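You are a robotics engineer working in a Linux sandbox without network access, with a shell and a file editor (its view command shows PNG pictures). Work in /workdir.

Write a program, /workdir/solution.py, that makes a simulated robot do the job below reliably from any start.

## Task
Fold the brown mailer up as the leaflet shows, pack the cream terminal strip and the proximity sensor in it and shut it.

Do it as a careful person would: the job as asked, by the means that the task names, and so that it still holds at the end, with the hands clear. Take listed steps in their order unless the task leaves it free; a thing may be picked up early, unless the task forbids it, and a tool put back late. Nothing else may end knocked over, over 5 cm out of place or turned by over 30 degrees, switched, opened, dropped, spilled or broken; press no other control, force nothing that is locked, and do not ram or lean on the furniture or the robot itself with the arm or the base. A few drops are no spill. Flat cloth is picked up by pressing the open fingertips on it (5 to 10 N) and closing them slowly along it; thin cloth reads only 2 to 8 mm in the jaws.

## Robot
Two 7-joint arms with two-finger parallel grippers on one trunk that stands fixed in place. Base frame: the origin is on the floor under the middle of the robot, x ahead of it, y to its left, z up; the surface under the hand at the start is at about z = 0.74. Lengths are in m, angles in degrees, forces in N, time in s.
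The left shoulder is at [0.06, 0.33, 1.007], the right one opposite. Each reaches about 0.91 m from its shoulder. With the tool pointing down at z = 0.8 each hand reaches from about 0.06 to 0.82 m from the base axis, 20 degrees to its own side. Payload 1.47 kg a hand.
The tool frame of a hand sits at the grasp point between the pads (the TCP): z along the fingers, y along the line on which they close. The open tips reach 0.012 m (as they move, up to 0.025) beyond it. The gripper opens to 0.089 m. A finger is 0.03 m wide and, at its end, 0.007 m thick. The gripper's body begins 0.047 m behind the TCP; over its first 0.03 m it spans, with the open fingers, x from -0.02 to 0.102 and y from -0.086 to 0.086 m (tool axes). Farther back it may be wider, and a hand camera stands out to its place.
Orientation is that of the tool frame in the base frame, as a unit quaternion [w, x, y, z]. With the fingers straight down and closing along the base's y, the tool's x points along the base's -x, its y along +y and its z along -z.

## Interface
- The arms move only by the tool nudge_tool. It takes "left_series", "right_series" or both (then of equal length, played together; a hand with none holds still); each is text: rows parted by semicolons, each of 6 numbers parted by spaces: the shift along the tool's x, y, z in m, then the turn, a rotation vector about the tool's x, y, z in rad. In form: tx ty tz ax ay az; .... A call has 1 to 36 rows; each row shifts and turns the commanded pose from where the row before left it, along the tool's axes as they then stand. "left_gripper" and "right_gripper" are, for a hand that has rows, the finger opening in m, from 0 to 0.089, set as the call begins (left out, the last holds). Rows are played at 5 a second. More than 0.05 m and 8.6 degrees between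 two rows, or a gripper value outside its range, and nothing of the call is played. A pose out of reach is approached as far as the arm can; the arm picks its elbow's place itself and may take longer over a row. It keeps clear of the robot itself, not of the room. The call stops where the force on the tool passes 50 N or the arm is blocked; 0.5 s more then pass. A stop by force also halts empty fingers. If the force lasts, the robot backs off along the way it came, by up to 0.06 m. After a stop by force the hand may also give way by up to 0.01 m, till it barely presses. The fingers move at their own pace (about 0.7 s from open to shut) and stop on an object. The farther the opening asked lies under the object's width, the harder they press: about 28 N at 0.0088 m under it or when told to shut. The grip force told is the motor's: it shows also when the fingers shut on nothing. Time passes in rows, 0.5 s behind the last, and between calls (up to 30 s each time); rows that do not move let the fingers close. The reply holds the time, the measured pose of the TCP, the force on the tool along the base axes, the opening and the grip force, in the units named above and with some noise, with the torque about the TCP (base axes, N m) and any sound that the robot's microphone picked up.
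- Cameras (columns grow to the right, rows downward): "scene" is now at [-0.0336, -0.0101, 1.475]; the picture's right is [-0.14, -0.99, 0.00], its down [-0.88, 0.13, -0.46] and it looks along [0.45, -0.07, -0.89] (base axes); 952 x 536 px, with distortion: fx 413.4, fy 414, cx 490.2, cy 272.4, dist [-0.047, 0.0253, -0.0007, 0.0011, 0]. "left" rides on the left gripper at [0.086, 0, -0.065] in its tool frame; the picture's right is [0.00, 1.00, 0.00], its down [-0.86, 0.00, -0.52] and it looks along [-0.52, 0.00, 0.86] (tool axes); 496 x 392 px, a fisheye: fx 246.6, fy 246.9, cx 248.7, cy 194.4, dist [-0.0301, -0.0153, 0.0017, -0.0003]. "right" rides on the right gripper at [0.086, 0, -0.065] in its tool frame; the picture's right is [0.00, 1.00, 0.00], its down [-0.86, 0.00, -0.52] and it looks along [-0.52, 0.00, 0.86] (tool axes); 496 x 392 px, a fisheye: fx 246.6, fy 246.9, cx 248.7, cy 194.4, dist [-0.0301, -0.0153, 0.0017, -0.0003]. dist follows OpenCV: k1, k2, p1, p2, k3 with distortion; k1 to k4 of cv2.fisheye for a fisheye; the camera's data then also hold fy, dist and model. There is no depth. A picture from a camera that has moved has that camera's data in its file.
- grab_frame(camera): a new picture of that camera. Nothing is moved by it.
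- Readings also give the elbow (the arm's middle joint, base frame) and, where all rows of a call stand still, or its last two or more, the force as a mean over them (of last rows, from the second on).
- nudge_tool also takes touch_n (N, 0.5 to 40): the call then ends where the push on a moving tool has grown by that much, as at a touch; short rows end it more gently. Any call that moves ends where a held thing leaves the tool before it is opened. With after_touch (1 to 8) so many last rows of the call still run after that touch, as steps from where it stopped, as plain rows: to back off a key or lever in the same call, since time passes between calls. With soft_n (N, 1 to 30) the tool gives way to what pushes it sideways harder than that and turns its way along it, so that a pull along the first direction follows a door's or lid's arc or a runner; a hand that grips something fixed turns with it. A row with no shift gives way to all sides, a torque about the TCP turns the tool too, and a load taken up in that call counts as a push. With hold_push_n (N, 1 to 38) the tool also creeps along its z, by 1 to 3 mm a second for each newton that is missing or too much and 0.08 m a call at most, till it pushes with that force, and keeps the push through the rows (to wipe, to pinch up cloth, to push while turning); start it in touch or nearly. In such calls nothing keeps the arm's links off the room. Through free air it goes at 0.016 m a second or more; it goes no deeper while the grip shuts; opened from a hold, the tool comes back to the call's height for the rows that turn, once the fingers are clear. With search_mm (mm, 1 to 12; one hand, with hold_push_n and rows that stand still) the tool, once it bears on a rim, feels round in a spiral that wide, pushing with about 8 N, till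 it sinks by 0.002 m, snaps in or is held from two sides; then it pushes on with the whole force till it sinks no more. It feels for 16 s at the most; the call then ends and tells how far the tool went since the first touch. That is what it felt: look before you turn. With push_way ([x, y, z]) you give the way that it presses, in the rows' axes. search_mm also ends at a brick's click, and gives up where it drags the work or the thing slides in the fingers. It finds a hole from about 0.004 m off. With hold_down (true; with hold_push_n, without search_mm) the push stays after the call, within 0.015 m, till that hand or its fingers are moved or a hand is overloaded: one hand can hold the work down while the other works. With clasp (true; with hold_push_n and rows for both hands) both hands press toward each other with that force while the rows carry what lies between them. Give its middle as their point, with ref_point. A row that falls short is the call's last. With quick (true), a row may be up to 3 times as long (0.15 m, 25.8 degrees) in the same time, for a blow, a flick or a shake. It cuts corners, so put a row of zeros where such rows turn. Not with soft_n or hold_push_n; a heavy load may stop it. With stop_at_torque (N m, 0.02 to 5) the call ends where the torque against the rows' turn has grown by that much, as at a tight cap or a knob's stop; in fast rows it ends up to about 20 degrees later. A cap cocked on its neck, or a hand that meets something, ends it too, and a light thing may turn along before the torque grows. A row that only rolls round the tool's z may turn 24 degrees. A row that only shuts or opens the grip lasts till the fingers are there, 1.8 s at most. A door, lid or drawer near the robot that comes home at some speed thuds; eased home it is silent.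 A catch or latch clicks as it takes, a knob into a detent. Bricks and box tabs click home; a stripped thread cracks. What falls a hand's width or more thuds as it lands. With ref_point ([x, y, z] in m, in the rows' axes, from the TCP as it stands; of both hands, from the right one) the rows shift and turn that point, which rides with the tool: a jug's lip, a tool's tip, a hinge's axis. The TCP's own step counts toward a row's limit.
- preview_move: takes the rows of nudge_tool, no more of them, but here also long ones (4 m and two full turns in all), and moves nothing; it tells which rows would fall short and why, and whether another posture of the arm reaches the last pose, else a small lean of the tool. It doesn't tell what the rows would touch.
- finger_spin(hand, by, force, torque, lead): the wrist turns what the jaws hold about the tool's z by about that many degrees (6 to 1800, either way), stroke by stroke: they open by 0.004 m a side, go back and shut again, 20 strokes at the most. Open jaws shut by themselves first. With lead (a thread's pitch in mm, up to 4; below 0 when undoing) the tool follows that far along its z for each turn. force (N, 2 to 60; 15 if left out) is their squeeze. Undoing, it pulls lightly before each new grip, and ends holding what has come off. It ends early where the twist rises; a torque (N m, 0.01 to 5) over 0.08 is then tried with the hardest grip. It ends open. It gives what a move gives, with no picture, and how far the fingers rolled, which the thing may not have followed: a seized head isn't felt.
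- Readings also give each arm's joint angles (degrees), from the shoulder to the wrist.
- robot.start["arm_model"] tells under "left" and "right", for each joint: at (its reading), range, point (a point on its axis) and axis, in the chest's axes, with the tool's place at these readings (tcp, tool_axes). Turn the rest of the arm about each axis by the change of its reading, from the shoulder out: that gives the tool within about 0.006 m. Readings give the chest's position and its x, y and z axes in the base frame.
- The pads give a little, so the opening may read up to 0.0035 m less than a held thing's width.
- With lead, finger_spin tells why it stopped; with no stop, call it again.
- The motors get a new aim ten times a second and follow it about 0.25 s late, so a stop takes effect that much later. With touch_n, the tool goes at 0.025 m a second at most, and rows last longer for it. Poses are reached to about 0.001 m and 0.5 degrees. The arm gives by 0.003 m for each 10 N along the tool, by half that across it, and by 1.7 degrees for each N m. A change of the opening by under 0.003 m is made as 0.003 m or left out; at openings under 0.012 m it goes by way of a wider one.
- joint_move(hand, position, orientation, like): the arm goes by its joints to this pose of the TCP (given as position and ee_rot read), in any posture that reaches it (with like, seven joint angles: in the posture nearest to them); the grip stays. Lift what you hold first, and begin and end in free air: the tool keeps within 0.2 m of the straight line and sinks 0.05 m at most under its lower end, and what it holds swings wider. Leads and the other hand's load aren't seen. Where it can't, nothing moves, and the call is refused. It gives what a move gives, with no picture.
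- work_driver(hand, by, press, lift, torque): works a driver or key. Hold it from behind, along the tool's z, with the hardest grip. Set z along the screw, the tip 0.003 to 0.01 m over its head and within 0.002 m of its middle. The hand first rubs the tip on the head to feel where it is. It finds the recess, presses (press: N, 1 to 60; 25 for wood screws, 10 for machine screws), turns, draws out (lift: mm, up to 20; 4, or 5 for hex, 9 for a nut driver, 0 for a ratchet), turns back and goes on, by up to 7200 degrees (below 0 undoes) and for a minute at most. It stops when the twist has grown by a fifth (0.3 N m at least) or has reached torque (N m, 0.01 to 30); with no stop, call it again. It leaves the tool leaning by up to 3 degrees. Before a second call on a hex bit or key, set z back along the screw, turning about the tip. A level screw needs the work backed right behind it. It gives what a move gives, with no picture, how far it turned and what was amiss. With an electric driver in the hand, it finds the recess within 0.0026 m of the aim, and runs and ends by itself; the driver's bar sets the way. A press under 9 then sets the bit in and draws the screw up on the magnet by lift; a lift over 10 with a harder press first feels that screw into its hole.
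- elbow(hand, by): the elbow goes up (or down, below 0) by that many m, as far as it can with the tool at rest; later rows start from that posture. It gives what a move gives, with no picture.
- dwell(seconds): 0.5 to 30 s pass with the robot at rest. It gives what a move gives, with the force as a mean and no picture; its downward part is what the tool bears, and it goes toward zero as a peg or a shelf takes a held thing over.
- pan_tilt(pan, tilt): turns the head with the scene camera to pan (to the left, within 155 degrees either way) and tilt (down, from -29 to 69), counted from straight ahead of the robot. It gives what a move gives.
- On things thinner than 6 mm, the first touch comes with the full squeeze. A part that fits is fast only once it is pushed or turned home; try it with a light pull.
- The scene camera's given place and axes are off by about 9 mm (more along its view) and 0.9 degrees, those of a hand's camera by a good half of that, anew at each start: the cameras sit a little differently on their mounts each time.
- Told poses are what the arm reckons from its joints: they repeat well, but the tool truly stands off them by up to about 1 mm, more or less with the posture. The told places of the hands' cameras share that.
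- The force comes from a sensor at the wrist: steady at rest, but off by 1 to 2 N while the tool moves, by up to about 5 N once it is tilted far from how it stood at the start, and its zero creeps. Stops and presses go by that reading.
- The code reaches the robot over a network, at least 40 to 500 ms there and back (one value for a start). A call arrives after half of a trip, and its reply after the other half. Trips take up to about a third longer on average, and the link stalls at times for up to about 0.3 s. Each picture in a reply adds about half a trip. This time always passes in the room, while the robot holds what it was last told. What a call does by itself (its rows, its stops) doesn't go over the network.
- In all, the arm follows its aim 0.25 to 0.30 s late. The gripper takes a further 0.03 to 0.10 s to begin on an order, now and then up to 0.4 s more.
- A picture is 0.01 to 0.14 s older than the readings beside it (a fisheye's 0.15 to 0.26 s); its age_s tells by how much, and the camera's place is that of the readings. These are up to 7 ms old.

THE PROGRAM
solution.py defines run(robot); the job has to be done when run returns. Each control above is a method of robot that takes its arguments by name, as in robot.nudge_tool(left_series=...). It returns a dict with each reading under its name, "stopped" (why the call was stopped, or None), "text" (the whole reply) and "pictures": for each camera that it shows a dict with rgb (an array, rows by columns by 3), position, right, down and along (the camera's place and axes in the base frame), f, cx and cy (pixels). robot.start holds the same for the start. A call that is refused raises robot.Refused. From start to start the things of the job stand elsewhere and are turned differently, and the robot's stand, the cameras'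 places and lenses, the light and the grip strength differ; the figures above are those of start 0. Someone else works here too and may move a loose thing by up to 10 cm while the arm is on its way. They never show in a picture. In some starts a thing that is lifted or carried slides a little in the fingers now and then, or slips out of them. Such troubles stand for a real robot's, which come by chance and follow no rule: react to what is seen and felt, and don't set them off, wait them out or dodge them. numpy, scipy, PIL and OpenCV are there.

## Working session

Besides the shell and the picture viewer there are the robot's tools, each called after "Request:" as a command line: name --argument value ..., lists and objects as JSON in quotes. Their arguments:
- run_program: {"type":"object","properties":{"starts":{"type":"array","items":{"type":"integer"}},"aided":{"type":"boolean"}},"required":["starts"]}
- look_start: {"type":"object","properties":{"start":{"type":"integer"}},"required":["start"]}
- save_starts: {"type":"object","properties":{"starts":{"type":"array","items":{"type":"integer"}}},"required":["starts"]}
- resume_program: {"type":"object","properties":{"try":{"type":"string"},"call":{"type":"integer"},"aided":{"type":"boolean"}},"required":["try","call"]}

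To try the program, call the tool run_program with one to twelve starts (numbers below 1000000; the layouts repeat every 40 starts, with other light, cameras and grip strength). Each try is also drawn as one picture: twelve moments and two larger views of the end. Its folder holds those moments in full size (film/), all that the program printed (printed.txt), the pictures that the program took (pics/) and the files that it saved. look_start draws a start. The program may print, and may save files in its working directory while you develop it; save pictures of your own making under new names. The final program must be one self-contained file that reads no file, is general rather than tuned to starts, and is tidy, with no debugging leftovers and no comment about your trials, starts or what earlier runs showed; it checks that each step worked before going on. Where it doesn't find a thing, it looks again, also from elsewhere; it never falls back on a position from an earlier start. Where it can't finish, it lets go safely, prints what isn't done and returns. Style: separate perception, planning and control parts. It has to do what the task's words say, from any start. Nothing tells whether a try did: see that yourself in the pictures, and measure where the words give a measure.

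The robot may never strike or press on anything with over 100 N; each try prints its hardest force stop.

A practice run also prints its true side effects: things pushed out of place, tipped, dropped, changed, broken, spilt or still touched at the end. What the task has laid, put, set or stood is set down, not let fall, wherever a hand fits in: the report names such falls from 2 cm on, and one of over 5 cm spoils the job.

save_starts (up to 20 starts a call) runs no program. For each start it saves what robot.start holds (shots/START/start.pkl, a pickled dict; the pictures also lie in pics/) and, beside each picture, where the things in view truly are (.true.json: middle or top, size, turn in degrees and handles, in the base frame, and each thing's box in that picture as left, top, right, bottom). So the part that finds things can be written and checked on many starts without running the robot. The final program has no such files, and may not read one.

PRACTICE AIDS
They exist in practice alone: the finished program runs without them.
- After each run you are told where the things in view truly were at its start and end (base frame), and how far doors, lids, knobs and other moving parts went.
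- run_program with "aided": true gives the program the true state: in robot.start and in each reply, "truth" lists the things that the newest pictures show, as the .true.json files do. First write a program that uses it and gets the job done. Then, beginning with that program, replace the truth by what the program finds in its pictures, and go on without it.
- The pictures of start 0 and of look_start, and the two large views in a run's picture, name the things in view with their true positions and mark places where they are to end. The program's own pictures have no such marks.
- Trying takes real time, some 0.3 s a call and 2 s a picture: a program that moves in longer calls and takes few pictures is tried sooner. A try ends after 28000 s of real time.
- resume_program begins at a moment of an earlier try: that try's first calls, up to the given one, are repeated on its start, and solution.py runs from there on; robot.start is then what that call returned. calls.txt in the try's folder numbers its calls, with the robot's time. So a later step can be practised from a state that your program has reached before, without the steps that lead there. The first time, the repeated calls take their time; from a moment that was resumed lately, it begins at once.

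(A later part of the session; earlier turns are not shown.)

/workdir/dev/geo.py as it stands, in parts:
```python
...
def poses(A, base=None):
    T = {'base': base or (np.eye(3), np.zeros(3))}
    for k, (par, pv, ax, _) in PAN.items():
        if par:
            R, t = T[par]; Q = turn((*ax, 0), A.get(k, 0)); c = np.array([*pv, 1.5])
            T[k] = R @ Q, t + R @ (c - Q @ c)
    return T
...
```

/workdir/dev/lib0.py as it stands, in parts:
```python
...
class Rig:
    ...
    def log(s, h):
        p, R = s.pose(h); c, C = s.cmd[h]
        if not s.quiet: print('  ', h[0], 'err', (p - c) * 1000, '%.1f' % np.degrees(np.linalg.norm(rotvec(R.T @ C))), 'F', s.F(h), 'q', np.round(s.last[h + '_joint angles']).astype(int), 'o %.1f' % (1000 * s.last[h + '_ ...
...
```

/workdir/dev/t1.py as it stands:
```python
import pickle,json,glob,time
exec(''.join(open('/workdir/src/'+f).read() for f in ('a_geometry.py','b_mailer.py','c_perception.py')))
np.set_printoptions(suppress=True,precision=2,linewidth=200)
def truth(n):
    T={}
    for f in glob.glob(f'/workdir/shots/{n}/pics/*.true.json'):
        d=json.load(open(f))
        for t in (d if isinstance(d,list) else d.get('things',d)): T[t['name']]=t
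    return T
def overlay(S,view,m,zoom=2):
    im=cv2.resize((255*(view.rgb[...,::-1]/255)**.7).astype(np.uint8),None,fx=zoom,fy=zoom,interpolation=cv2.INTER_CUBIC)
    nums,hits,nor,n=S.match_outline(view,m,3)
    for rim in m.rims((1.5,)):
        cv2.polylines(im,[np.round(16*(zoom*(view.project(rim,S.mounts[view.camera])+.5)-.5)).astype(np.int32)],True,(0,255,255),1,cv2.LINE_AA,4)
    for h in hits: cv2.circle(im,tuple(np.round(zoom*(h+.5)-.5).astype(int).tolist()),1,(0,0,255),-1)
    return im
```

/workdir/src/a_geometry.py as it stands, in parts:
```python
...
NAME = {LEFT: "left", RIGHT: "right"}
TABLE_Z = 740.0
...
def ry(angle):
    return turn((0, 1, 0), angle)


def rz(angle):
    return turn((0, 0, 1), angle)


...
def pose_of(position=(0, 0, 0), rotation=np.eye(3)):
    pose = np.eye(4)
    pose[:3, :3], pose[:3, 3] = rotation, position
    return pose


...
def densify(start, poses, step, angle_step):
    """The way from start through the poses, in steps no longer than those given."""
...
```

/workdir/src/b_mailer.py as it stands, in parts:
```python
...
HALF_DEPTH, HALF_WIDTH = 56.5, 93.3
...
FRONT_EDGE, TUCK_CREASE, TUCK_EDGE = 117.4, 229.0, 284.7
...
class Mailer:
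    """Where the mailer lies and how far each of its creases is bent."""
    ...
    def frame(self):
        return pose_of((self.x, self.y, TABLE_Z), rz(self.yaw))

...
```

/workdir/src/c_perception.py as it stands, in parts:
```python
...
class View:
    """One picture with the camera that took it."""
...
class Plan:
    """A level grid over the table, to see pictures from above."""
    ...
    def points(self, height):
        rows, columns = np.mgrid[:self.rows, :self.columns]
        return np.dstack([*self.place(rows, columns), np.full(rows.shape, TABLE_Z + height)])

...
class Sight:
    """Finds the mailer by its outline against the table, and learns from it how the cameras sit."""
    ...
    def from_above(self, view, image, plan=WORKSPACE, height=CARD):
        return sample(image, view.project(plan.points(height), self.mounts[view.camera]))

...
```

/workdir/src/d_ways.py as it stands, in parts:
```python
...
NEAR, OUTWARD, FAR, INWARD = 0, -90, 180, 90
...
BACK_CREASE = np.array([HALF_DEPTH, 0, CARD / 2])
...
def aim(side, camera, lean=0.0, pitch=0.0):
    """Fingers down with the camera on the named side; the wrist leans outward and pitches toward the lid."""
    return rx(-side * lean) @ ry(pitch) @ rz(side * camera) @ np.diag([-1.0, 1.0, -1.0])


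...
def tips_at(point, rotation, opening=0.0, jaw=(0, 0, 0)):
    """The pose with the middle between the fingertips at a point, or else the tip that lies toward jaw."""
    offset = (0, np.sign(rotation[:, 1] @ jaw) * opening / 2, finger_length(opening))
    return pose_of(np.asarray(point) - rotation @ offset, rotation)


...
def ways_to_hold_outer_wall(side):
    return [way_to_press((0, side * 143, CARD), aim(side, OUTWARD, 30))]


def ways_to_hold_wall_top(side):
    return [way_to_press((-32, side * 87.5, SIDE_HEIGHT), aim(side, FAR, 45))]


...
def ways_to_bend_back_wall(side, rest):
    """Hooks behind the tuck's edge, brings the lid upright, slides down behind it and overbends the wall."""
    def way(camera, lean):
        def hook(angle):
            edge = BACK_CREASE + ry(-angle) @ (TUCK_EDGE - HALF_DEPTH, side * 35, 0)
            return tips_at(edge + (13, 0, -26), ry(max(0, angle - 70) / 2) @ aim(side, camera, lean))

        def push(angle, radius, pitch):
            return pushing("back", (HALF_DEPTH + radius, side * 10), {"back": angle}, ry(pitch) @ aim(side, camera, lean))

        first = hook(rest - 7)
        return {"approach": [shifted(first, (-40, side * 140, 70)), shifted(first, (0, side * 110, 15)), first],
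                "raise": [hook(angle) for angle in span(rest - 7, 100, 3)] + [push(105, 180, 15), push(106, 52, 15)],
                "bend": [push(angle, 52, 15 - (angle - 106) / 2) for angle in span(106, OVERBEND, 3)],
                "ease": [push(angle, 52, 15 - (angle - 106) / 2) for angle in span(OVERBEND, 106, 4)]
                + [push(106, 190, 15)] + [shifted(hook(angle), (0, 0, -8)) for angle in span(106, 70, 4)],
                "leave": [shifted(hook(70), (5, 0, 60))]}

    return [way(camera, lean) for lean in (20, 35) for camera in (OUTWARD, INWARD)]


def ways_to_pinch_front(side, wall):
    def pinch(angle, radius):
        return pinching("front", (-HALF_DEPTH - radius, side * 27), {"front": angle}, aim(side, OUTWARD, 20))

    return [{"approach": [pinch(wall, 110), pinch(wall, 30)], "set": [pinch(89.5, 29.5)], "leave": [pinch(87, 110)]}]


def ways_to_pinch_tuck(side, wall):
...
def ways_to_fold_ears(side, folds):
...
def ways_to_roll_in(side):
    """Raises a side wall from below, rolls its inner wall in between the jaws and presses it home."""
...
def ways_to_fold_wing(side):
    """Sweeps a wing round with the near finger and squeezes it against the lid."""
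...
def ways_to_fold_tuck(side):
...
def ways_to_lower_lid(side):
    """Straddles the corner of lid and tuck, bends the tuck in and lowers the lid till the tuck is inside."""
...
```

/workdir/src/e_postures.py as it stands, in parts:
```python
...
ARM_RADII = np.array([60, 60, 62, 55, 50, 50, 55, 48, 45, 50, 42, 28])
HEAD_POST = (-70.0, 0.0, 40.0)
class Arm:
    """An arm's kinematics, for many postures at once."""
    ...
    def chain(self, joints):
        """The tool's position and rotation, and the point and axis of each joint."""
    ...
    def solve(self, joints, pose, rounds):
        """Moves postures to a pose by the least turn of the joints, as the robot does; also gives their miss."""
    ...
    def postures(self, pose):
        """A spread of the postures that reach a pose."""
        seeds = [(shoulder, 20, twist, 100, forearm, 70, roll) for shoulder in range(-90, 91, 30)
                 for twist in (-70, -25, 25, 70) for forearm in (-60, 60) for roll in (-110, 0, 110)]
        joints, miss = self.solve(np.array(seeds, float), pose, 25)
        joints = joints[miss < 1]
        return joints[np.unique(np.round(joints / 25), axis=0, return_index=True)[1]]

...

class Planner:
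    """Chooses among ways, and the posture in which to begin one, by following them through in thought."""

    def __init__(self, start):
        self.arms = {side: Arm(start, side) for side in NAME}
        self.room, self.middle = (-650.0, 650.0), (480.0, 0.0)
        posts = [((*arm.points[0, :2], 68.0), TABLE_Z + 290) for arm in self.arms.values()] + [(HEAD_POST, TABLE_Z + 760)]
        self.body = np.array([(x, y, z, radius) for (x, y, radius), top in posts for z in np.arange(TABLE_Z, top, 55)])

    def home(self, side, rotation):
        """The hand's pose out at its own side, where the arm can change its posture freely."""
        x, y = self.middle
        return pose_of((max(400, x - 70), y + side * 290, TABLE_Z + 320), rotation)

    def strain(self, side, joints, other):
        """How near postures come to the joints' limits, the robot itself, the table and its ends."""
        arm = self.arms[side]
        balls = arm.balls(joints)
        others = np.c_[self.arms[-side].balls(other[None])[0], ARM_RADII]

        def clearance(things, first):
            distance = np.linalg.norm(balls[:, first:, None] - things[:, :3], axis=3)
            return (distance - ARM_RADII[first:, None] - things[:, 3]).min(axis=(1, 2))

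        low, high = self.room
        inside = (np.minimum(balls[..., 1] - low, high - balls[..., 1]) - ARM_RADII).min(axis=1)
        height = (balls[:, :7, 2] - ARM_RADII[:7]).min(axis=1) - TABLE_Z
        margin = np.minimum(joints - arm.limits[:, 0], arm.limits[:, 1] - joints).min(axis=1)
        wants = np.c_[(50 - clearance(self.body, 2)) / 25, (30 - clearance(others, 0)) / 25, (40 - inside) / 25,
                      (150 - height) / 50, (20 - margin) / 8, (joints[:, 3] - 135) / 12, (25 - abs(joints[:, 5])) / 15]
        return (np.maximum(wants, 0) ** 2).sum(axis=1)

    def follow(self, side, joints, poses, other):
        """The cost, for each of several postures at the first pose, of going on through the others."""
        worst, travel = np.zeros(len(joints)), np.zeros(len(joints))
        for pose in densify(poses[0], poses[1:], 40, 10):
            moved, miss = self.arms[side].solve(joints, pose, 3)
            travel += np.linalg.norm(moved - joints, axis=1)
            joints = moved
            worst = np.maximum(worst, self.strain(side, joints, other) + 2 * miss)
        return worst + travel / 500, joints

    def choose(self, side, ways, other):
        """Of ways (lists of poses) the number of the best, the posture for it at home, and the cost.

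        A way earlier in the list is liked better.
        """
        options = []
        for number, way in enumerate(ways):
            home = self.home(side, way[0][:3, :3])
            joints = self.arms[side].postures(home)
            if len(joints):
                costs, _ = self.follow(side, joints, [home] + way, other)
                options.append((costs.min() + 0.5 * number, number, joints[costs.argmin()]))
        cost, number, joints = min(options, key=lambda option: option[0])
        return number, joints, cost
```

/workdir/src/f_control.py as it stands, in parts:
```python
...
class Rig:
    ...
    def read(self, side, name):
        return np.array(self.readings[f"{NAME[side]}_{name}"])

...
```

View /workdir/v/leafs.png

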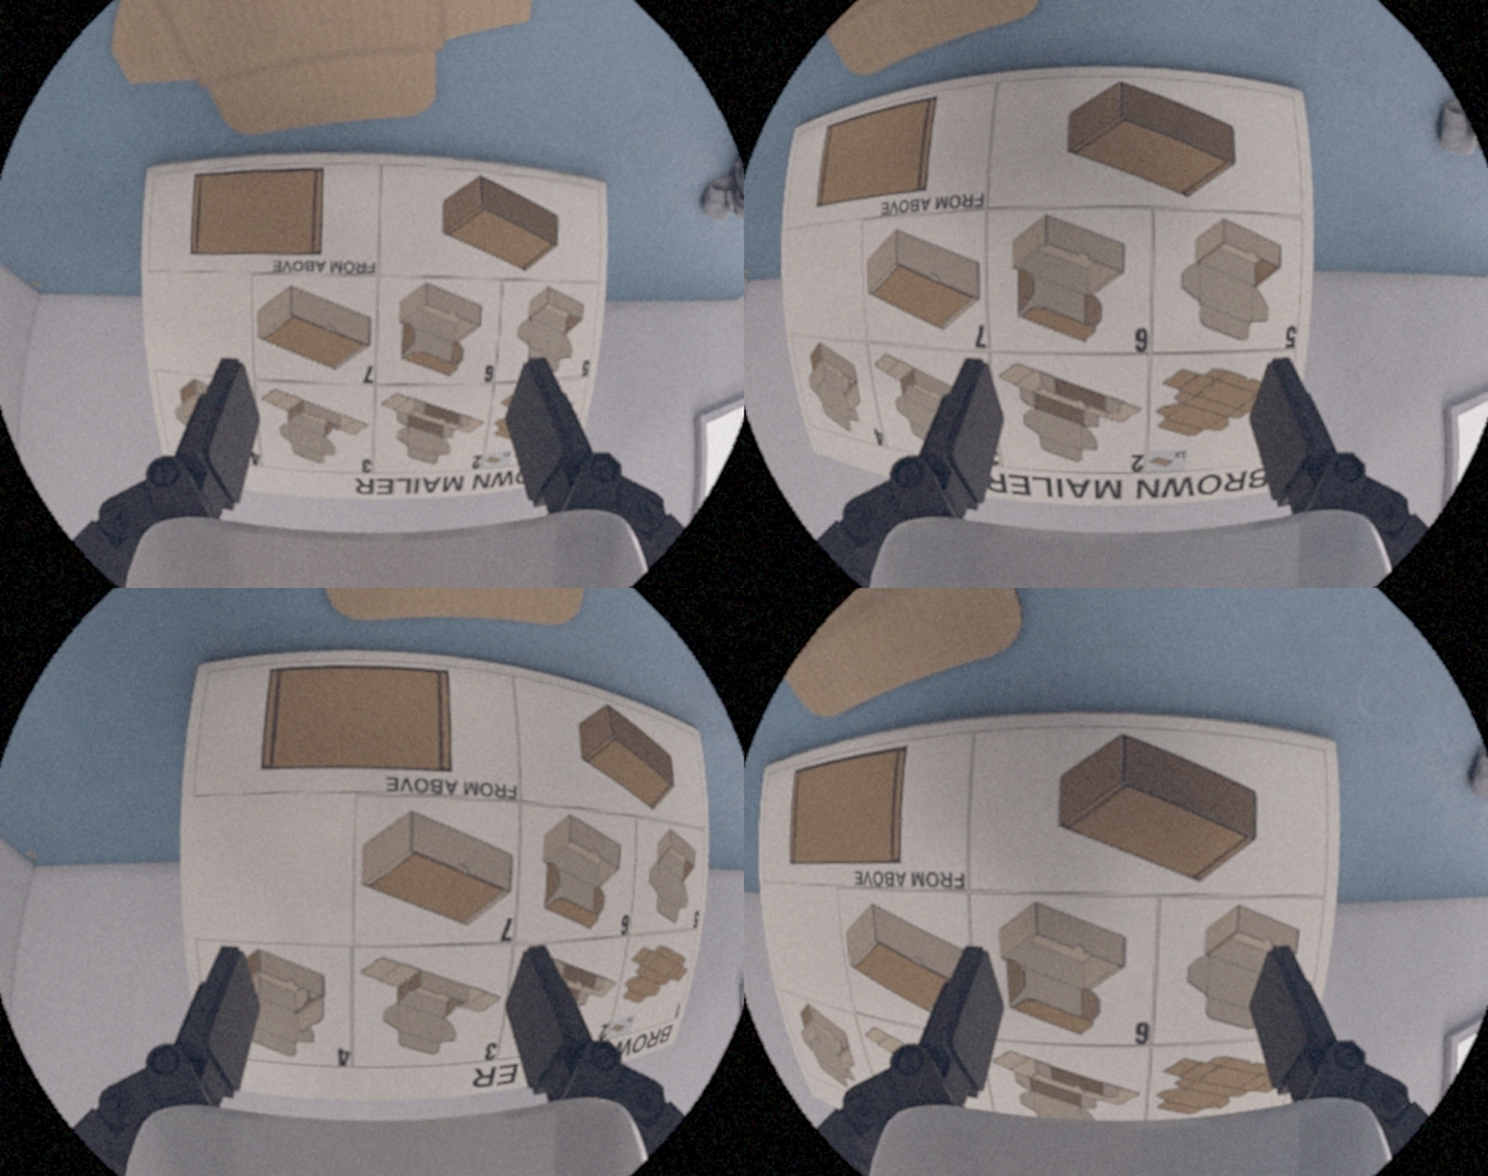

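```bash
cd /workdir; ls runs/003_start5 runs/003_start5/pics runs/004_start6/pics | head -60; cat dev/lib0.py | sed -n 1,130p | grep -n "def hold" -A14; grep -n "def hold" -A14 dev/lib1.py | head -30
```

```text
runs/003_start5:
blank0.pkl
blank0.png
blank1.pkl
blank1.png
blank2.pkl
blank2.png
blank3.pkl
blank3.png
blank4.pkl
blank4.png
calls.txt
film
film.png
grip_front0.pkl
grip_front0.png
grip_front1.pkl
grip_front1.png
grip_front2.pkl
grip_front2.png
grip_side0.pkl
grip_side0.png
grip_side1.pkl
grip_side1.png
grip_side2.pkl
grip_side2.png
leaf0.pkl
leaf0.png
leaf1.pkl
leaf1.png
leaf2.pkl
leaf2.png
leaf3.pkl
leaf3.png
leaf4.pkl
leaf4.png
pics
printed.txt
s0.pkl
s0.png
solution.py

runs/003_start5/pics:
000_left.json
000_left.png
000_right.json
000_right.png
000_scene.json
000_scene.png
004_scene.json
004_scene.png
006_right.json
006_right.png
009_right.json
009_right.png
011_right.json
011_right.png
013_right.json
013_right.png
016_right.json
20:def hold(g, M, h, x, y, R, f=0.005):
21-    g.go(h, [M.tip((x, y, 20), R)])
22-    g.go(h, [M.tip((x, y, -2), R)], step=0.003, touch_n=3)
23-    g.shift(h, [0, 0, -f])
24-def tiplen(o):
25-    # linkage: radius 55 mm
26-    return 0.0245 + (np.sqrt(0.055**2 - (o / 2 - 0.009)**2) - np.sqrt(0.055**2 - 0.009**2))
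27-def at(M, p, R, off):
28-    R = M.R @ R
29-    return M.P(*p) - R @ np.asarray(off), R
30-def where(g, M, h, off):
31-    p, R = g.pose(h)
32-    return M.R.T @ (p + R @ np.asarray(off) - M.o) * 1000
33:def hold(g, M, h, x, y, R, f=15, z=3):
34-    g.go(h, [M.tip((x, y, z + 17), R)])
35-    g.go(h, [M.tip((x, y, z - 5), R)], step=0.003, touch_n=3)
36-    way = [float(v) for v in g.cmd[h][1].T @ [0, 0, -1]]
37-    g.play({h: [g.cmd[h]] * 6}, hold_push_n=f, push_way=way, hold_down=True)
38-    g.cmd[h] = g.pose(h)
39-MODEL = b'\x80\x04\x95[\x07\x00\x00\x00\x00\x00\x00}\x94(\x8c\tarm_model\x94}\x94(\x8c\x04left\x94}\x94(\x8c\x02at\x94]\x94(G@F1\xeb\x85\x1e\xb8RG\xc02\x0f\\(\xf5\xc2\x8fG\xc0\x1fG\xae\x14z\xe1HG@]\xc6fffffG\xc0\x03\xc2\x8f\\(\xf5\xc3G@S\xb1\xeb\x85\x1e\xb8RG\xc0a\xd1\x99\x99\x99\x99\x9ae\x8c\x05range\x94]\x94(]\x94(G\xc0e\xe0\x00\x00\x00\x00\x00G@e\xe0\x00\x00\x00\x00\x00e]\x94(G\xc0]\x00\x00\x00\x00\x00\x00G@]\x80\x00\x00\x00\x00\x00e]\x94(G\xc0e\xe0\x00\x00\x00\x00\x00G@e\xe0\x00\x00\x00\x00\x00e]\x94(G\xc0\x08\x00\x00\x00\x00\x00\x00G@f\xa0\x00\x00\x00\x00\x00e]\x94(G\xc0e\xe0\x00\x00\x00\x00\x00G@e\xe0\x00\x00\x00\x00\x00e]\x94(G\xc0W\xc0\x00\x00\x00\x00\x00G@f@\x00\x00\x00\x00\x00e]\x94(G\xc0e\xe0\x00\x00\x00\x00\x00G@e\xe0\x00\x00\x00\x00\x00ee\x8c\x05point\x94]\x94(]\x94(G?\xae\xb8Q\xeb\x85\x1e\xb8G?\xd5\x1e\xb8Q\xeb\x85\x1fG\x00\x00\x00\x00\x00\x00\x00\x00e]\x94(G?\xae\xb8Q\xeb\x85\x1e\xb8G?\xd5\x1e\xb8Q\xeb\x85\x1fG\x00\x00\x00\x00\x00\x00\x00\x00e]\x94(G\xbft\x12\x05\xbc\x01\xa3nG?\xd9/\x1a\x9f\xbev\xc9G?\xd1\xd4\x95\x18*\x991e]\x94(G?\xa2\x1f\xf2\xe4\x8e\x8arG?\xd7Mj\x16\x1eOvG?\xd2\xdc]c\x88e\x95e]\x94(G?\xd4<\x9e\xec\xbf\xb1[G?\xc3\xa2\x9cw\x9akQG?\xd3x\x03F\xdc]de]\x94(G?\xd4<\x9e\xec\xbf\xb1[G?\xc3\xa2\x9cw\x9akQG?\xd3x\x03F\xdc]de]\x94(G?\xd8\x1a6\xe2\xeb\x1cCG?\xbbqu\x8e!\x96SG?\xca\x85\x87\x93\xdd\x97\xf6ee\x8c\x04axis\x94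]\x94(]\x94(G\x00\x00\x00\x00\x00\x00\x00\x00G\x00\x00\x00\x00\x00\x00\x00\x00G\xbf\xf0\x00\x00\x00\x00\x00\x00e]\x94(G?\xe6bM\xd2\xf1\xa9\xfcG?\xe6\xde\x00\xd1\xb7\x17YG\x00\x00\x00\x00\x00\x00\x00\x00e]\x94(G?\xccZ\x1c\xac\x081\'G\xbf\xcb\xc0\x1a6\xe2\xeb\x1cG\xbf\xeel"h\t\xd4\x95e]\x94(G?\xe37K\xc6\xa7\xef\x9eG?\xe9\x8dO\xdf;dZG\xbf\xa5\x9b=\x07\xc8K^e]\x94(G\xbf\xe8\xeec\x1f\x8a\t\x03G?\xe3\x13@N\xa4\xa8\xc1G?\xc8\xd4\xfd\xf3\xb6E\xa2e]\x94(G?\xe3rGE8\xef5G?\xe9j\x16\x1eOv`G?\x1a6\xe2\xeb\x1cC-e]\x94(G\xbf@bM\xd2\xf1\xa9\xfcG?*6\xe2\xeb\x1cC-G?\xf0\x00\x00\x00\x00\x00\x00ee\x8c\x06slides\x94]\x94(\x89\x89\x89\x89\x89\x89\x89e\x8c\x03tcp\x94]\x94(G?\xd8\x1b\xdaQ\x19\xce\x07G?\xbbqu\x8e!\x96SG?\xadc\x88e\x94\xafOe\x8c\ttool_axes\x94]\x94(]\x94(G\xbf\xf0\x00\x00\x00\x00\x00\x00G\xbf:6\xe2\xeb\x1cC-G\xbf@bM\xd2\xf1\xa9\xfce]\x94(G\xbf:6\xe2\xeb\x1cC-G?\xf0\x00\x00\x00\x00\x00\x00G\xbf*6\xe2\xeb\x1cC-e]\x94(G?@bM\xd2\xf1\xa9\xfcG\xbf*6\xe2\xeb\x1cC-G\xbf\xf0\x00\x00\x00\x00\x00\x00eeu\x8c\x05right\x94}\x94(h\x05]\x94(G@S\x17\n=p\xa3\xd7G\xc0C\xc3\xd7\n=p\xa4G\xc0E=p\xa3\xd7\n=G@^<(\xf5\xc2\x8f\\G\xc09s33333G@V\x8a\xe1G\xae\x14{G\xc0a]\xc2\x8f\\(\xf6eh\x07]\x94(]\x94(G\xc0e\xe0\x00\x00\x00\x00\x00G@e\xe0\x00\x00\x00\x00\x00e]\x94(G\xc0]\x00\x00\x00\x00\x00\x00G@]\x80\x00\x00\x00\x00\x00e]\x94(G\xc0e\xe0\x00\x00\x00\x00\x00G@e\xe0\x00\x00\x00\x00\x00e]\x94(G\xc0\x08\x00\x00\x00\x00\x00\x00G@f\xa0\x00\x00\x00\x00\x00e]\x94(G\xc0e\xe0\x00\x00\x00\x00\x00G@e\xe0\x00\x00\x00\x00\x00e]\x94(G\xc0W\xc0\x00\x00\x00\x00\x00G@f@\x00\x00\x00\x00\x00e]\x94(G\xc0e\xe0\x00\x00\x00\x00\x00G@e\xe0\x00\x00\x00\x00\x00eeh\x10]\x94(]\x94(G?\xae\xb8Q\xeb\x85\x1e\xb8G\xbf\xd5\x1e\xb8Q\xeb\x85\x1fG\x00\x00\x00\x00\x00\x00\x00\x00e]\x94(G?\xae\xb8Q\xeb\x85\x1e\xb8G\xbf\xd5\x1e\xb8Q\xeb\x85\x1fG\x00\x00\x00\x00\x00\x00\x00\x00e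]\x94(G?\x90bM\xd2\xf1\xa9\xfcG\xbf\xe0[\xc0\x1a6\xe2\xebG?\xcc\xed\x91hr\xb0!e]\x94(G?\xadp\xa3\xd7\n=qG\xbf\xdfe\xfd\x8a\xda\xb9\xf5G?\xd0\t\xd4\x95\x18*\x99e]\x94(G?\xd5\x9c\xe0u\xf6\xfd"G\xbf\xd2\xa7\xef\x9d\xb2-\x0eG?\xd4\xa7\x1d\xe6\x9a\xd4,e]\x94(G?\xd5\x9c\xe0u\xf6\xfd"G\xbf\xd2\xa7\xef\x9d\xb2-\x0eG?\xd4\xa7\x1d\xe6\x9a\xd4,e]\x94(G?\xd9L\x98_\x06\xf6\x94G\xbf\xce\xe61\xf8\xa0\x90.G?\xcc\xeaJ\x8c\x15L\x98eeh\x19]\x94(]\x94(G\x00\x00\x00\x00\x00\x00\x00\x00G\x00\x00\x00\x00\x00\x00\x00\x00G?\xf0\x00\x00\x00\x00\x00\x00e]\x94(G\xbf\xef\x18\xfcPH\x16\xf0G?\xce.\xb1\xc42\xcaXG\x00\x00\x00\x00\x00\x00\x00\x00e]\x94(G\xbf\xc36z\x0f\x90\x96\xbcG\xbf\xe3\xca\xc0\x83\x12n\x98G?\xe8\xae}Vl\xf4\x1fe]\x94(G\xbf\xe3\x01:\x92\xa3\x05SG?\xe5\xc3a\x13@N\xa5G?\xdb\x81\xd7\xdb\xf4\x87\xfde]\x94(G?\xe8)\xc7y\xa6\xb5\x0bG?\xe4\xfa\xac\xd9\xe8>BG?x\x93t\xbcj~\xfae]\x94(G\xbf\xe4\xfa\xac\xd9\xe8>BG?\xe8)\xc7y\xa6\xb5\x0bG?\x1a6\xe2\xeb\x1cC-e]\x94(G?b\xd7s\x18\xfcPHG?a4\x04\xeaJ\x8c\x15G\xbf\xf0\x00\x00\x00\x00\x00\x00eeh"]\x94(\x89\x89\x89\x89\x89\x89\x89eh$]\x94(G?\xd9Q\x82\xa9\x93\x0b\xe1G\xbf\xce\xdc]c\x88e\x95G?\xb3{J#9\xc0\xeceh&]\x94(]\x94(G\xbf\xf0\x00\x00\x00\x00\x00\x00G?[\xdaQ\x19\xce\x07_G\xbfb\xd7s\x18\xfcPHe]\x94(G?[\xdaQ\x19\xce\x07_G?\xf0\x00\x00\x00\x00\x00\x00G?a4\x04\xeaJ\x8c\x15e]\x94(G?b\xd7s\x18\xfcPHG?a4\x04\xeaJ\x8c\x15G\xbf\xf0\x00\x00\x00\x00\x00\x00eeuu\x8c\nchest axes\x94]\x94(]\x94(G?\xf0\x00\x00\x00\x00\x00\x00G?:6\xe2\xeb\x1cC-G\x00\x00\x00\x00\x00\x00\x00\x00e]\x94(G\xbf:6\xe2\xeb\x1cC-G?\xf0\x00\x00\x00\x00\x00\x00G\x00\x00\x00\x00\x00\x00\x00\x00e]\x94(G\x00\x00\x00\x00\x00\x00\x00\x00G\x00\x00\x00\x00\x00\x00\x00\x00G?\xf0\x00\x00\x00\x00\x00\x00ee\x8c\x0echest position\x94]\x94(G?\x1a6\xe2\xeb\x1cC-G\x80\x00\x00\x00\x00\x00\x00\x00G?\xf0\x1b\xdaQ\x19\xce\x07eu.'
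40:def hold(g, M, h, x, y, R, f=15, z=3, bias=(0, 0)):
41-    g.go(h, [M.tip((x, y, z + 17), R)])
42-    g.go(h, [M.tip((x, y, z - 5), R)], step=0.003, touch_n=3)
43-    way = [float(v) for v in g.cmd[h][1].T @ [0, 0, -1]]
44-    g.play({h: [g.cmd[h]] * 5}, hold_push_n=f, push_way=way, hold_down=True)
45-    want = M.R @ np.r_[bias, 0]
46-    for i in range(3):
47-        d = (g.F(h) - want) * [1, 1, 0]
48-        if np.linalg.norm(d) < 2: break
49-        p, R = g.cmd[h]
```

```bash
cd /workdir; python3 - <<'EOF'
s=open('src/e_postures.py').read()
i=s.index('class Planner:')
s=s[:i]+'''class Planner:
    """Chooses among ways, and the posture in which to begin one, by following them through in thought."""

    def __init__(self, start):
        self.arms = {side: Arm(start, side) for side in NAME}
        self.room, self.middle = (-650.0, 650.0), 0.0
        posts = [((*arm.points[0, :2], 68.0), TABLE_Z + 290) for arm in self.arms.values()] + [(HEAD_POST, TABLE_Z + 760)]
        self.body = np.array([(x, y, z, radius) for (x, y, radius), top in posts for z in np.arange(TABLE_Z, top, 55)])

    def home(self, side, rotation):
        """The hand's pose out at its own side, where the arm can change its posture freely."""
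        y = np.clip(side * max(300, side * self.middle + 390), self.room[0] + 240, self.room[1] - 240)
        return pose_of((*((410, y) + 120 * rotation[:2, 2]), TABLE_Z + 320), rotation)

    def strain(self, side, joints, other):
        """How near postures come to the joints' limits, the robot itself, the table and its ends."""
        arm = self.arms[side]
        balls = arm.balls(joints)
        others = np.c_[self.arms[-side].balls(other[None])[0], ARM_RADII]

        def clearance(things, first):
            distance = np.linalg.norm(balls[:, first:, None] - things[:, :3], axis=3)
            return (distance - ARM_RADII[first:, None] - things[:, 3]).min(axis=(1, 2))

        low, high = self.room
        inside = (np.minimum(balls[..., 1] - low, high - balls[..., 1]) - ARM_RADII).min(axis=1)
        height = (balls[:, :7, 2] - ARM_RADII[:7]).min(axis=1) - TABLE_Z
        margin = np.minimum(joints - arm.limits[:, 0], arm.limits[:, 1] - joints).min(axis=1)
        wants = np.c_[(50 - clearance(self.body, 2)) / 25, (30 - clearance(others, 0)) / 15, (40 - inside) / 20,
                      (150 - height) / 50, (20 - margin) / 8, (45 - joints[:, 3]) / 15, (25 - abs(joints[:, 5])) / 15]
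        return (np.maximum(wants, 0) ** 2).sum(axis=1)

    def swing(self, side, start, joints, other):
        """The cost of going by the joints from one posture to each of several."""
        shares = np.linspace(0, 1, 11)[:, None, None]
        between = (start + shares * (joints - start)).reshape(-1, 7)
        track = self.arms[side].chain(between)[0].reshape(len(shares), -1, 3)
        detour = track - (track[0] + shares * (track[-1] - track[0]))
        wants = np.maximum([(np.linalg.norm(detour, axis=2) - 90) / 40, (-detour[..., 2] - 20) / 15], 0)
        strain = self.strain(side, between, other).reshape(len(shares), -1)
        return ((wants ** 2).sum(axis=0) + strain)[1:].max(axis=0) + np.linalg.norm(joints - start, axis=1) / 1000

    def follow(self, side, joints, poses, other):
        """The cost, for each of several postures at the first pose, of going on through the others."""
        worst, travel = np.zeros(len(joints)), np.zeros(len(joints))
        for pose in densify(poses[0], poses[1:], 40, 10):
            moved, miss = self.arms[side].solve(joints, pose, 3)
            travel += np.linalg.norm(moved - joints, axis=1)
            joints = moved
            worst = np.maximum(worst, self.strain(side, joints, other) + 2 * miss)
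        return worst + travel / 1000, joints

    def rank(self, side, ways, start, other):
        """The options for ways (lists of poses), best first: the cost, the way's number, its posture at home.

        A way earlier in the list is liked better.
        """
        options = []
        for number, way in enumerate(ways):
            home = self.home(side, way[0][:3, :3])
            joints = self.arms[side].postures(home)
            if len(joints):
                costs = self.follow(side, joints, [home, *way, self.home(side, way[-1][:3, :3])], other)[0]
                costs += self.swing(side, start, joints, other) + 0.5 * number
                options += [(cost, number, posture) for cost, posture in zip(costs, joints)]
        return sorted(options, key=lambda option: option[0])
'''
open('src/e_postures.py','w').write(s)
s=open('src/d_ways.py').read()
s=s.replace('''    def way(camera, lean):
        def hook(angle):
            edge = BACK_CREASE + ry(-angle) @ (TUCK_EDGE - HALF_DEPTH, side * 35, 0)
            return tips_at(edge + (13, 0, -26), ry(max(0, angle - 70) / 2) @ aim(side, camera, lean))
''','''    def way(camera, lean, swing):
        def hook(angle):
            edge = BACK_CREASE + ry(-angle) @ (TUCK_EDGE - HALF_DEPTH, side * 35, 0)
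            rotation = ry(max(0, angle - 70) / 2) @ rz(side * swing * np.clip((85 - angle) / 40, 0, 1)) @ aim(side, camera, lean)
            return tips_at(edge + (8 + abs(rotation[0, :2]) @ (15, 5), 0, -26), rotation)
''').replace('''    return [way(camera, lean) for lean in (20, 35) for camera in (OUTWARD, INWARD)]''','''    return [way(camera, lean, swing) for lean, swing in ((20, 0), (35, 22)) for camera in (OUTWARD, INWARD)]''')
open('src/d_ways.py','w').write(s)
EOF
cat > dev/t2.py <<'EOF'
exec(open('/workdir/dev/t1.py').read())
exec(''.join(open('/workdir/src/'+f).read() for f in ('d_ways.py','e_postures.py')))
ST=pickle.load(open('/workdir/shots/0/start.pkl','rb'))
PL=Planner(ST)
def flat(way,m,upto=None):
    out=[]
    for k,leg in way.items():
        out+=[m.frame@p for p in leg]
        if k==upto: break
    return out
class Sim:
    def __init__(s,m,room=(-650,650),verbose=False):
        s.m=m; PL.middle=m.y; PL.room=(m.y+room[0],m.y+room[1]+300); s.log=[]; s.v=verbose
        s.q={1:np.array([38.0,-20.4,-15.3,121.3,-5.4,78.5,-155.2]),-1:np.array([-21.7,15.0,45.6,102.2,-11.6,67.7,-152.7])}
        for k in NAME:
            p,R,_,_=PL.arms[k].chain(s.q[k][None]); s.go(k,[PL.home(k,R[0])])
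    def pose(s,k):
        p,R,_,_=PL.arms[k].chain(s.q[k][None]); return pose_of(p[0],R[0])
    def go(s,k,poses): s.q[k]=PL.follow(k,s.q[k][None],[s.pose(k)]+poses,s.q[-k])[1][0]
    def do(s,name,k,ways,upto=None):
        o=PL.rank(k,[flat(w,s.m) for w in ways],s.q[k],s.q[-k]); c,n,q=o[0]
        sw=PL.swing(k,s.q[k],q[None],s.q[-k])[0]
        s.log.append((name,k,n,c)); s.q[k]=q
        if s.v: print('%-8s %+d way %d cost %.1f swing %.1f'%(name,k,n,c,sw),q.round())
        s.go(k,flat(ways[n],s.m,upto))
        if not upto: s.back(k)
    def back(s,k): s.go(k,[PL.home(k,s.pose(k)[:3,:3])])
def sequence(m,A=1,**kw):
    s=Sim(m,**kw); B=-A
    s.do('holdo',B,ways_to_hold_outer_wall(B),'touch'); s.do('back',A,ways_to_bend_back_wall(A,37)); s.back(B)
    s.do('pfront',A,ways_to_pinch_front(A,83),'set'); s.do('ears',B,ways_to_fold_ears(B,{'front':89.5,'back':77}))
    s.do('ptuck',B,ways_to_pinch_tuck(B,77),'set'); s.back(A)
    s.do('ears',A,ways_to_fold_ears(A,{'front':83,'back':91})); s.do('roll',A,ways_to_roll_in(A))
    s.do('pfront',A,ways_to_pinch_front(A,88),'set'); s.back(B); s.do('roll',B,ways_to_roll_in(B)); s.back(A)
    s.do('tuck',A,ways_to_fold_tuck(A),'set'); s.do('wing',B,ways_to_fold_wing(B),'squeeze'); s.back(A)
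    s.do('wing',A,ways_to_fold_wing(A),'squeeze'); s.back(B); s.do('top',B,ways_to_hold_wall_top(B),'touch'); s.back(A)
    s.do('lid',A,ways_to_lower_lid(A))
    return s.log
EOF
cat > /tmp/a.py <<'EOF'
exec(open('/workdir/dev/t2.py').read())
t=time.time(); sequence(Mailer(480,0,0),verbose=True); print(time.time()-t)
EOF
python3 /tmp/a.py
```

```text
holdo    -1 way 0 cost 0.4 swing 0.2 [-105.  -53.   54.  120.   57.  122.   35.]
back     +1 way 0 cost 1.1 swing 0.3 [-27. -22.   9. 124.  22.  85.  68.]
pfront   +1 way 0 cost 0.3 swing 0.1 [-60. -31.  33. 126.  37.  86.  53.]
ears     -1 way 0 cost 0.4 swing 0.1 [-107.  -50.   56.  131.   77.  127.  138.]
ptuck    -1 way 0 cost 0.3 swing 0.1 [-94. -39.  56. 115.  37. 112.  48.]
ears     +1 way 0 cost 0.4 swing 0.1 [-107.  -51.   56.  131.   78.  127.  138.]
roll     +1 way 1 cost 1.7 swing 0.2 [-86. -38.  46. 137.  76. 105. -45.]
pfront   +1 way 0 cost 0.3 swing 0.1 [-63. -30.  36. 124.  35.  91.  55.]
roll     -1 way 1 cost 1.5 swing 0.1 [-86. -38.  47. 137.  76. 105. -45.]
tuck     +1 way 0 cost 0.4 swing 0.1 [-41.  -2.   9. 134.  65. 110.  43.]
wing     -1 way 0 cost 0.3 swing 0.1 [  -6.   -7.  -23.  133.   60.  104. -133.]
wing     +1 way 0 cost 0.3 swing 0.2 [ -28.   -6.   -2.  133.   61.  106. -134.]
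top      -1 way 0 cost 0.3 swing 0.1 [-11. -18. -10. 128.  38.  89. -28.]
lid      +1 way 0 cost 2.5 swing 0.2 [-63. -28.  42. 119.  14.  92.  63.]
5.630507469177246
```

```bash
cd /workdir; cat > /tmp/a.py <<'EOF'
exec(open('/workdir/dev/t2.py').read())
import sys
from multiprocessing import Pool
def f(a):
    L=sequence(Mailer(*a))
    return '%s '%(a,)+' '.join('%s%s:%.1f'%(n[:4],'' if not k2 else '/%d'%k2,c) for n,k,k2,c in L if c>1.2)
with Pool(2) as p:
    for r in p.map(f,[(x,y,w) for x in (400,440,480,520,560) for y,w in ((0,0),(-100,0),(-200,0),(-200,-12),(-200,12))]): print(r)
EOF
OMP_NUM_THREADS=1 python3 /tmp/a.py
```

```text
(400, 0, 0) pfro:1.5 roll:2.6 roll/1:2.8 lid:2.7
(400, -100, 0) roll/1:3.3 pfro:7.4 roll:1.9 tuck:1.7 wing:1.3 lid:9.4
(400, -200, 0) back/2:1.8 roll:2.4 pfro:22.7 lid:27.6
(400, -200, -12) back/2:1.8 roll/1:2.1 pfro:5.5 roll:2.2 tuck:2.1 lid:118.7
(400, -200, 12) roll/1:8.1 tuck:4.5 lid:24.6
(440, 0, 0) roll/1:2.0 roll/1:1.9 lid:3.0
(440, -100, 0) roll/1:2.6 roll:1.5 lid:6.9
(440, -200, 0) back/2:1.8 roll/1:2.8 pfro:5.6 tuck:2.6 lid:124.7
(440, -200, -12) back/3:55.4 roll/1:1.5 pfro:2.0 roll:1.9 tuck:1.9 lid:105.2
(440, -200, 12) roll:3.6 pfro:21.3 wing:1.6 lid:13.9
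(480, 0, 0) roll/1:1.7 roll/1:1.5 lid:2.5
(480, -100, 0) back/2:1.7 roll/1:1.8 roll/1:2.1 tuck:1.6 wing:1.7 lid:2.8
(480, -200, 0) back/3:20.7 roll/1:1.8 pfro:1.7 tuck:2.1 lid:193.8
(480, -200, -12) back/2:215.0 lid:149.0
(480, -200, 12) back/2:1.8 roll/1:2.6 wing:1.7 lid:93.7
(520, 0, 0) back/2:1.7 roll/1:2.3 wing:51.7 top:36.6 lid:2.4
(520, -100, 0) back/2:3.9 roll/1:1.4 roll/1:1.5 lid:65.1
(520, -200, 0) back/2:103.4 roll/1:1.6 tuck:2.1 wing:1.5 lid:185.7
(520, -200, -12) back/3:216.3 pfro:2.5 roll/1:1.5 tuck:1.6 lid:197.2
(520, -200, 12) back/2:2.0 roll/1:2.1 roll/1:1.3 wing:2.4 lid:133.4
(560, 0, 0) back/2:33.0 ptuc:49.7 roll/1:2.0 wing:99.4 lid:43.5
(560, -100, 0) back/3:110.7 ptuc:15.7 roll/1:1.2 roll/1:1.5 wing:23.7 lid:148.8
(560, -200, 0) back/2:173.7 ptuc:3.2 tuck:2.1 wing:1.3 lid:277.3
(560, -200, -12) back/3:291.9 pfro:2.9 roll/1:1.5 tuck:2.1 wing:4.7 lid:267.6
(560, -200, 12) back/2:60.5 ptuc:64.5 roll/1:1.5 wing:94.8 lid:184.4
```

```bash
cd /workdir; cat > /tmp/a.py <<'EOF'
exec(open('/workdir/dev/t1.py').read())
T=truth(0); 
for k in ('proximity sensor','cream terminal strip'): print(T[k])
tiles=[]
for n in range(0,40,2):
    st=pickle.load(open(f'shots/{n}/start.pkl','rb')); v=View('scene',st['pictures']['scene']); T=truth(n); S=Sight(); row=[]
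    for k in ('proximity sensor','cream terminal strip'):
        if k not in T: row.append(np.zeros((140,140,3),np.uint8)); continue
        c=1000*np.array(T[k]['centre']); pl=Plan(c[0]-70,c[1]-70,140,140,1.0)
        im=S.from_above(v,v.rgb,pl,10)[::-1,::-1]; row.append((255*(im[...,::-1]/255)**.6).astype(np.uint8))
    tiles.append(np.hstack(row))
cv2.imwrite('v/a.png',np.vstack([np.hstack(tiles[i:i+5]) for i in range(0,20,5)]))
EOF
python3 /tmp/a.py
```

```text
{'name': 'proximity sensor', 'centre': [0.378, -0.31, 0.752], 'size': [0.071, 0.028, 0.024], 'yaw': -98.0, 'tilt': 0, 'foot_top_z': [0.74, 0.764], 'box': [14, 114, 36, 135]}
{'name': 'cream terminal strip', 'centre': [0.364, 0.309, 0.748], 'size': [0.088, 0.03, 0.016], 'yaw': 150.0, 'tilt': 0, 'foot_top_z': [0.74, 0.756], 'box': [290, 54, 345, 114]}
```

View /workdir/v/a.png

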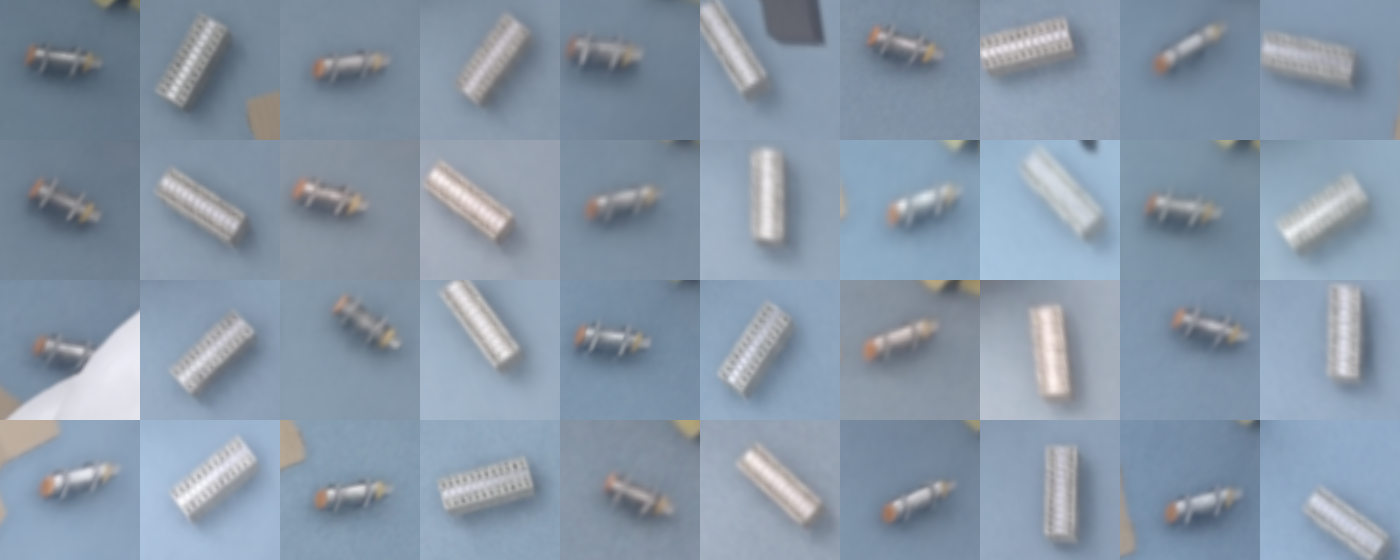

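```bash
cd /workdir; cat > /tmp/a.py <<'EOF'
exec(open('/workdir/dev/t2.py').read())
sequence(Mailer(520,0,0),verbose=True)
EOF
python3 /tmp/a.py | tail -6; cat > /tmp/b.py <<'EOF'
exec(open('/workdir/dev/t1.py').read())
for n in range(40):
    T=truth(n); m=T['brown mailer']; f=lambda k:'%4.0f %4.0f %4.0f'%(1000*T[k]['centre'][0],1000*T[k]['centre'][1],T[k]['yaw']) if k in T else '      -       '
    print('%2d'%n,'%4.0f %4.0f %4.0f'%(1000*m['centre'][0],1000*m['centre'][1],(m['yaw']+90+180)%360-180),'|',f('cream terminal strip'),'|',f('proximity sensor'))
EOF
python3 /tmp/b.py
```

```text
roll     -1 way 1 cost 2.3 swing 0.1 [ 20. -31. -37. 141.  45.  61. -25.]
tuck     +1 way 0 cost 0.4 swing 0.1 [-41.  -2.   9. 134.  65. 110.  43.]
wing     -1 way 0 cost 51.7 swing 24.8 [  97.  -65.  -92.  109. -165.  -65.   85.]
wing     +1 way 0 cost 0.4 swing 0.2 [ -28.   -6.   -2.  133.   61.  106. -134.]
top      -1 way 0 cost 36.6 swing 36.3 [ 53. -45. -59. 130.   8.  74.   1.]
lid      +1 way 0 cost 2.4 swing 0.3 [ 63. -39. -52. 118. -27.  99. 110.]
 0  330   32   13 |  364  309  150 |  378 -310  -98
 1  361 -122  -21 |  342  205  163 |  346 -423  -68
 2  376  -91   26 |  376  298  144 |  341 -375  -83
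 3  388  -78   11 |  368  289   46 |  386 -414  -66
 4  568  -58    1 |  608  336 -148 |  620 -351  -97
 5  374 -154    7 |  373  235   81 |  350 -441  -86
 6  385  -51   -3 |  385  306  -76 |  378 -373 -107
 7  429 -163   -3 |  403  159 -169 |  395 -490  -80
 8  312  -92   -9 |  382  216 -102 |  372 -416  -61
 9  347 -180  -16 |  372  151  -88 |  363 -470  -68
10  419  -51   28 |  440  300 -123 |  447 -410 -116
11  305   19   -5 |  340  329   51 |  355 -285  -76
12  480 -134  -22 |  434  256   53 |  437 -441 -106
13  374 -197   13 |  360  171  -88 |  360 -430  -90
14  487  -87   11 |  452  294    0 |  467 -406  -77
15  362   35   10 |  374  348  113 |  343 -301  -99
16  595   32   18 |  627  361   45 |  624 -271  -71
17  355 -159  -19 |  367  198  135 |  370 -475 -118
18  469  -58    3 |  524  341  124 |  516 -356  -99
19  425 -171  -24 |  427  243 -163 |  414 -428 -109
20  375 -201  -36 |  363  234  133 |  338 -454 -102
21  427 -158  -18 |  435  178  179 |  426 -449  -83
22  408  -49   -6 |  427  342   37 |  408 -367 -126
23  381    3   -3 |  362  389 -164 |  364 -311 -115
24  457  -58   -4 |  472  262  145 |  471 -385  -98
25  430  -70    2 |  479  300  -92 |  460 -330  -90
26  374  -82   24 |  435  347 -175 |  431 -365  -71
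27  364 -103    5 |  339  266  107 |  337 -420  -66
28  372  -46   20 |  367  272   -1 |  369 -369 -106
29  575  -38   -7 |  591  305  -43 |  590 -335  -76
30  458 -246   25 |  449  212  -51 |  454 -485  -76
31  552   -3    6 |  630  338    2 |  629 -326 -117
32  348  -97   20 |  343  213  -74 |  338 -369  -81
33  414 -132   17 |  449  203  -21 |  473 -439  -96
34  356  -31  -17 |  336  298   49 |  369 -350 -113
35  315   -8  -14 |  346  333   -9 |  384 -321  -86
36  381  -82   28 |  401  236   -1 |  410 -392  -65
37  429  -71   -4 |  431  362  -54 |  433 -373  -95
38  418  -62   11 |  459  267 -127 |  451 -356  -77
39  456  -56   14 |  455  298   30 |  464 -378 -117
```

```bash
cd /workdir; cat > /tmp/a.py <<'EOF'
exec(open('/workdir/dev/t2.py').read())
m=Mailer(520,0,0); s=Sim(m,verbose=True); B=-1
s.do('roll',B,ways_to_roll_in(B)); print(s.q[B].round())
w=flat(ways_to_fold_wing(B)[0],m); home=PL.home(B,w[0][:3,:3]); J=PL.arms[B].postures(home)
c=PL.follow(B,J,[home,*w,home],s.q[1])[0]; sw=PL.swing(B,s.q[B],J,s.q[1])
for q,a,b in zip(J,c,sw): print(q.round(),a.round(1),b.round(1))
EOF
python3 /tmp/a.py
```

```text
roll     -1 way 1 cost 1.9 swing 1.0 [-90. -40.  48. 137.  77. 108. -46.]
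[-57. -40.  35. 135.  34.  64. -36.]
[-132.   24.  110.  135.   50.   88. -123.] 1.9 95.3
[-121.   48.  105.  137.   33.   72. -108.] 1.4 131.9
[-124.   39.  106.  136.   40.   78. -115.] 0.3 115.2
[-117.   63.  104.  139.   20.   66.  -97.] 9.5 159.8
[ -97.  -14.   62.  132.   67.  117. -138.] 0.7 13.4
[ -98.  -14.   63.  132.   67.  117. -138.] 0.7 13.5
[-111.   85.  104.  139.   -3.   62.  -77.] 23.6 202.9
[-108.   95.  105.  139.  -13.   64.  -69.] 26.1 216.7
[-106.  102.  105.  139.  -20.   66.  -62.] 25.7 223.4
[-102.  114.  108.  138.  -31.   71.  -53.] 25.4 232.9
[ -65.   -7.   33.  132.   63.  109. -135.] 0.2 4.6
[ -80.   -9.   47.  132.   64.  112. -136.] 0.3 8.6
[ -85.  -10.   52.  132.   65.  113. -137.] 0.3 10.1
[ -83.   71.   94.  109. -173.  -64.   93.] 26.7 20.7
[ -43.   -6.   12.  133.   62.  107. -134.] 0.2 0.9
[ -50.   -7.   19.  132.   62.  108. -135.] 0.2 1.8
[ -59.   -7.   27.  132.   63.  109. -135.] 0.2 3.3
[ -51.   25.   28.  116. -124.  -90.   42.] 1412.5 22.9
[ -13.   -6.  -17.  133.   61.  104. -133.] 0.2 0.1
[ -28.   -6.   -2.  133.   61.  106. -134.] 0.2 0.1
[  -6.   -7.  -23.  133.   60.  104. -133.] 0.2 0.1
[  37.  -15.  -63.  134.   55.   95. -128.] 2.7 0.2
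[  33.  -13.  -59.  134.   56.   97. -129.] 0.3 0.2
[  14.   -9.  -42.  133.   59.  101. -131.] 0.2 0.2
[  58.  -45.  -75.  137.   36.   74. -111.] 0.5 0.3
[  56.  -39.  -74.  136.   40.   78. -115.] 0.3 0.2
[  61.  -53.  -75.  138.   29.   70. -105.] 3.1 2.7
[  50.  -28.  -72.  135.   47.   85. -121.] 0.3 0.2
[  43.  -20.  -67.  134.   52.   91. -126.] 20.2 0.2
[  79. -116.  -71.  137.  -33.   72.  -51.] 26.2 32.5
[ 73. -99. -75. 139. -17.  65. -65.] 26.1 26.1
[  76. -110.  -73.  138.  -28.   69.  -55.] 26.0 30.2
[ 71. -93. -76. 139. -10.  63. -71.] 25.8 25.9
[ 69. -85. -76. 139.  -3.  62. -77.] 23.7 23.9
[ 66. -73. -76. 139.  10.  63. -88.] 17.2 16.8
[ 66. -74. -76. 139.   9.  63. -87.] 17.9 17.5
[ 65. -67. -76. 139.  16.  65. -94.] 12.9 12.3
[  63.  -59.  -76.  138.   23.   67. -100.] 7.3 6.7
[  97.  -65.  -92.  109. -165.  -65.   85.] 26.9 86.8
[  97.  -67.  -89.  109. -169.  -65.   88.] 26.7 90.7
[  97.  -73.  -85.  109. -175.  -64.   95.] 31.2 97.9
[ 105.  -39. -118.  113. -138.  -77.   56.] 1191.5 57.6
```

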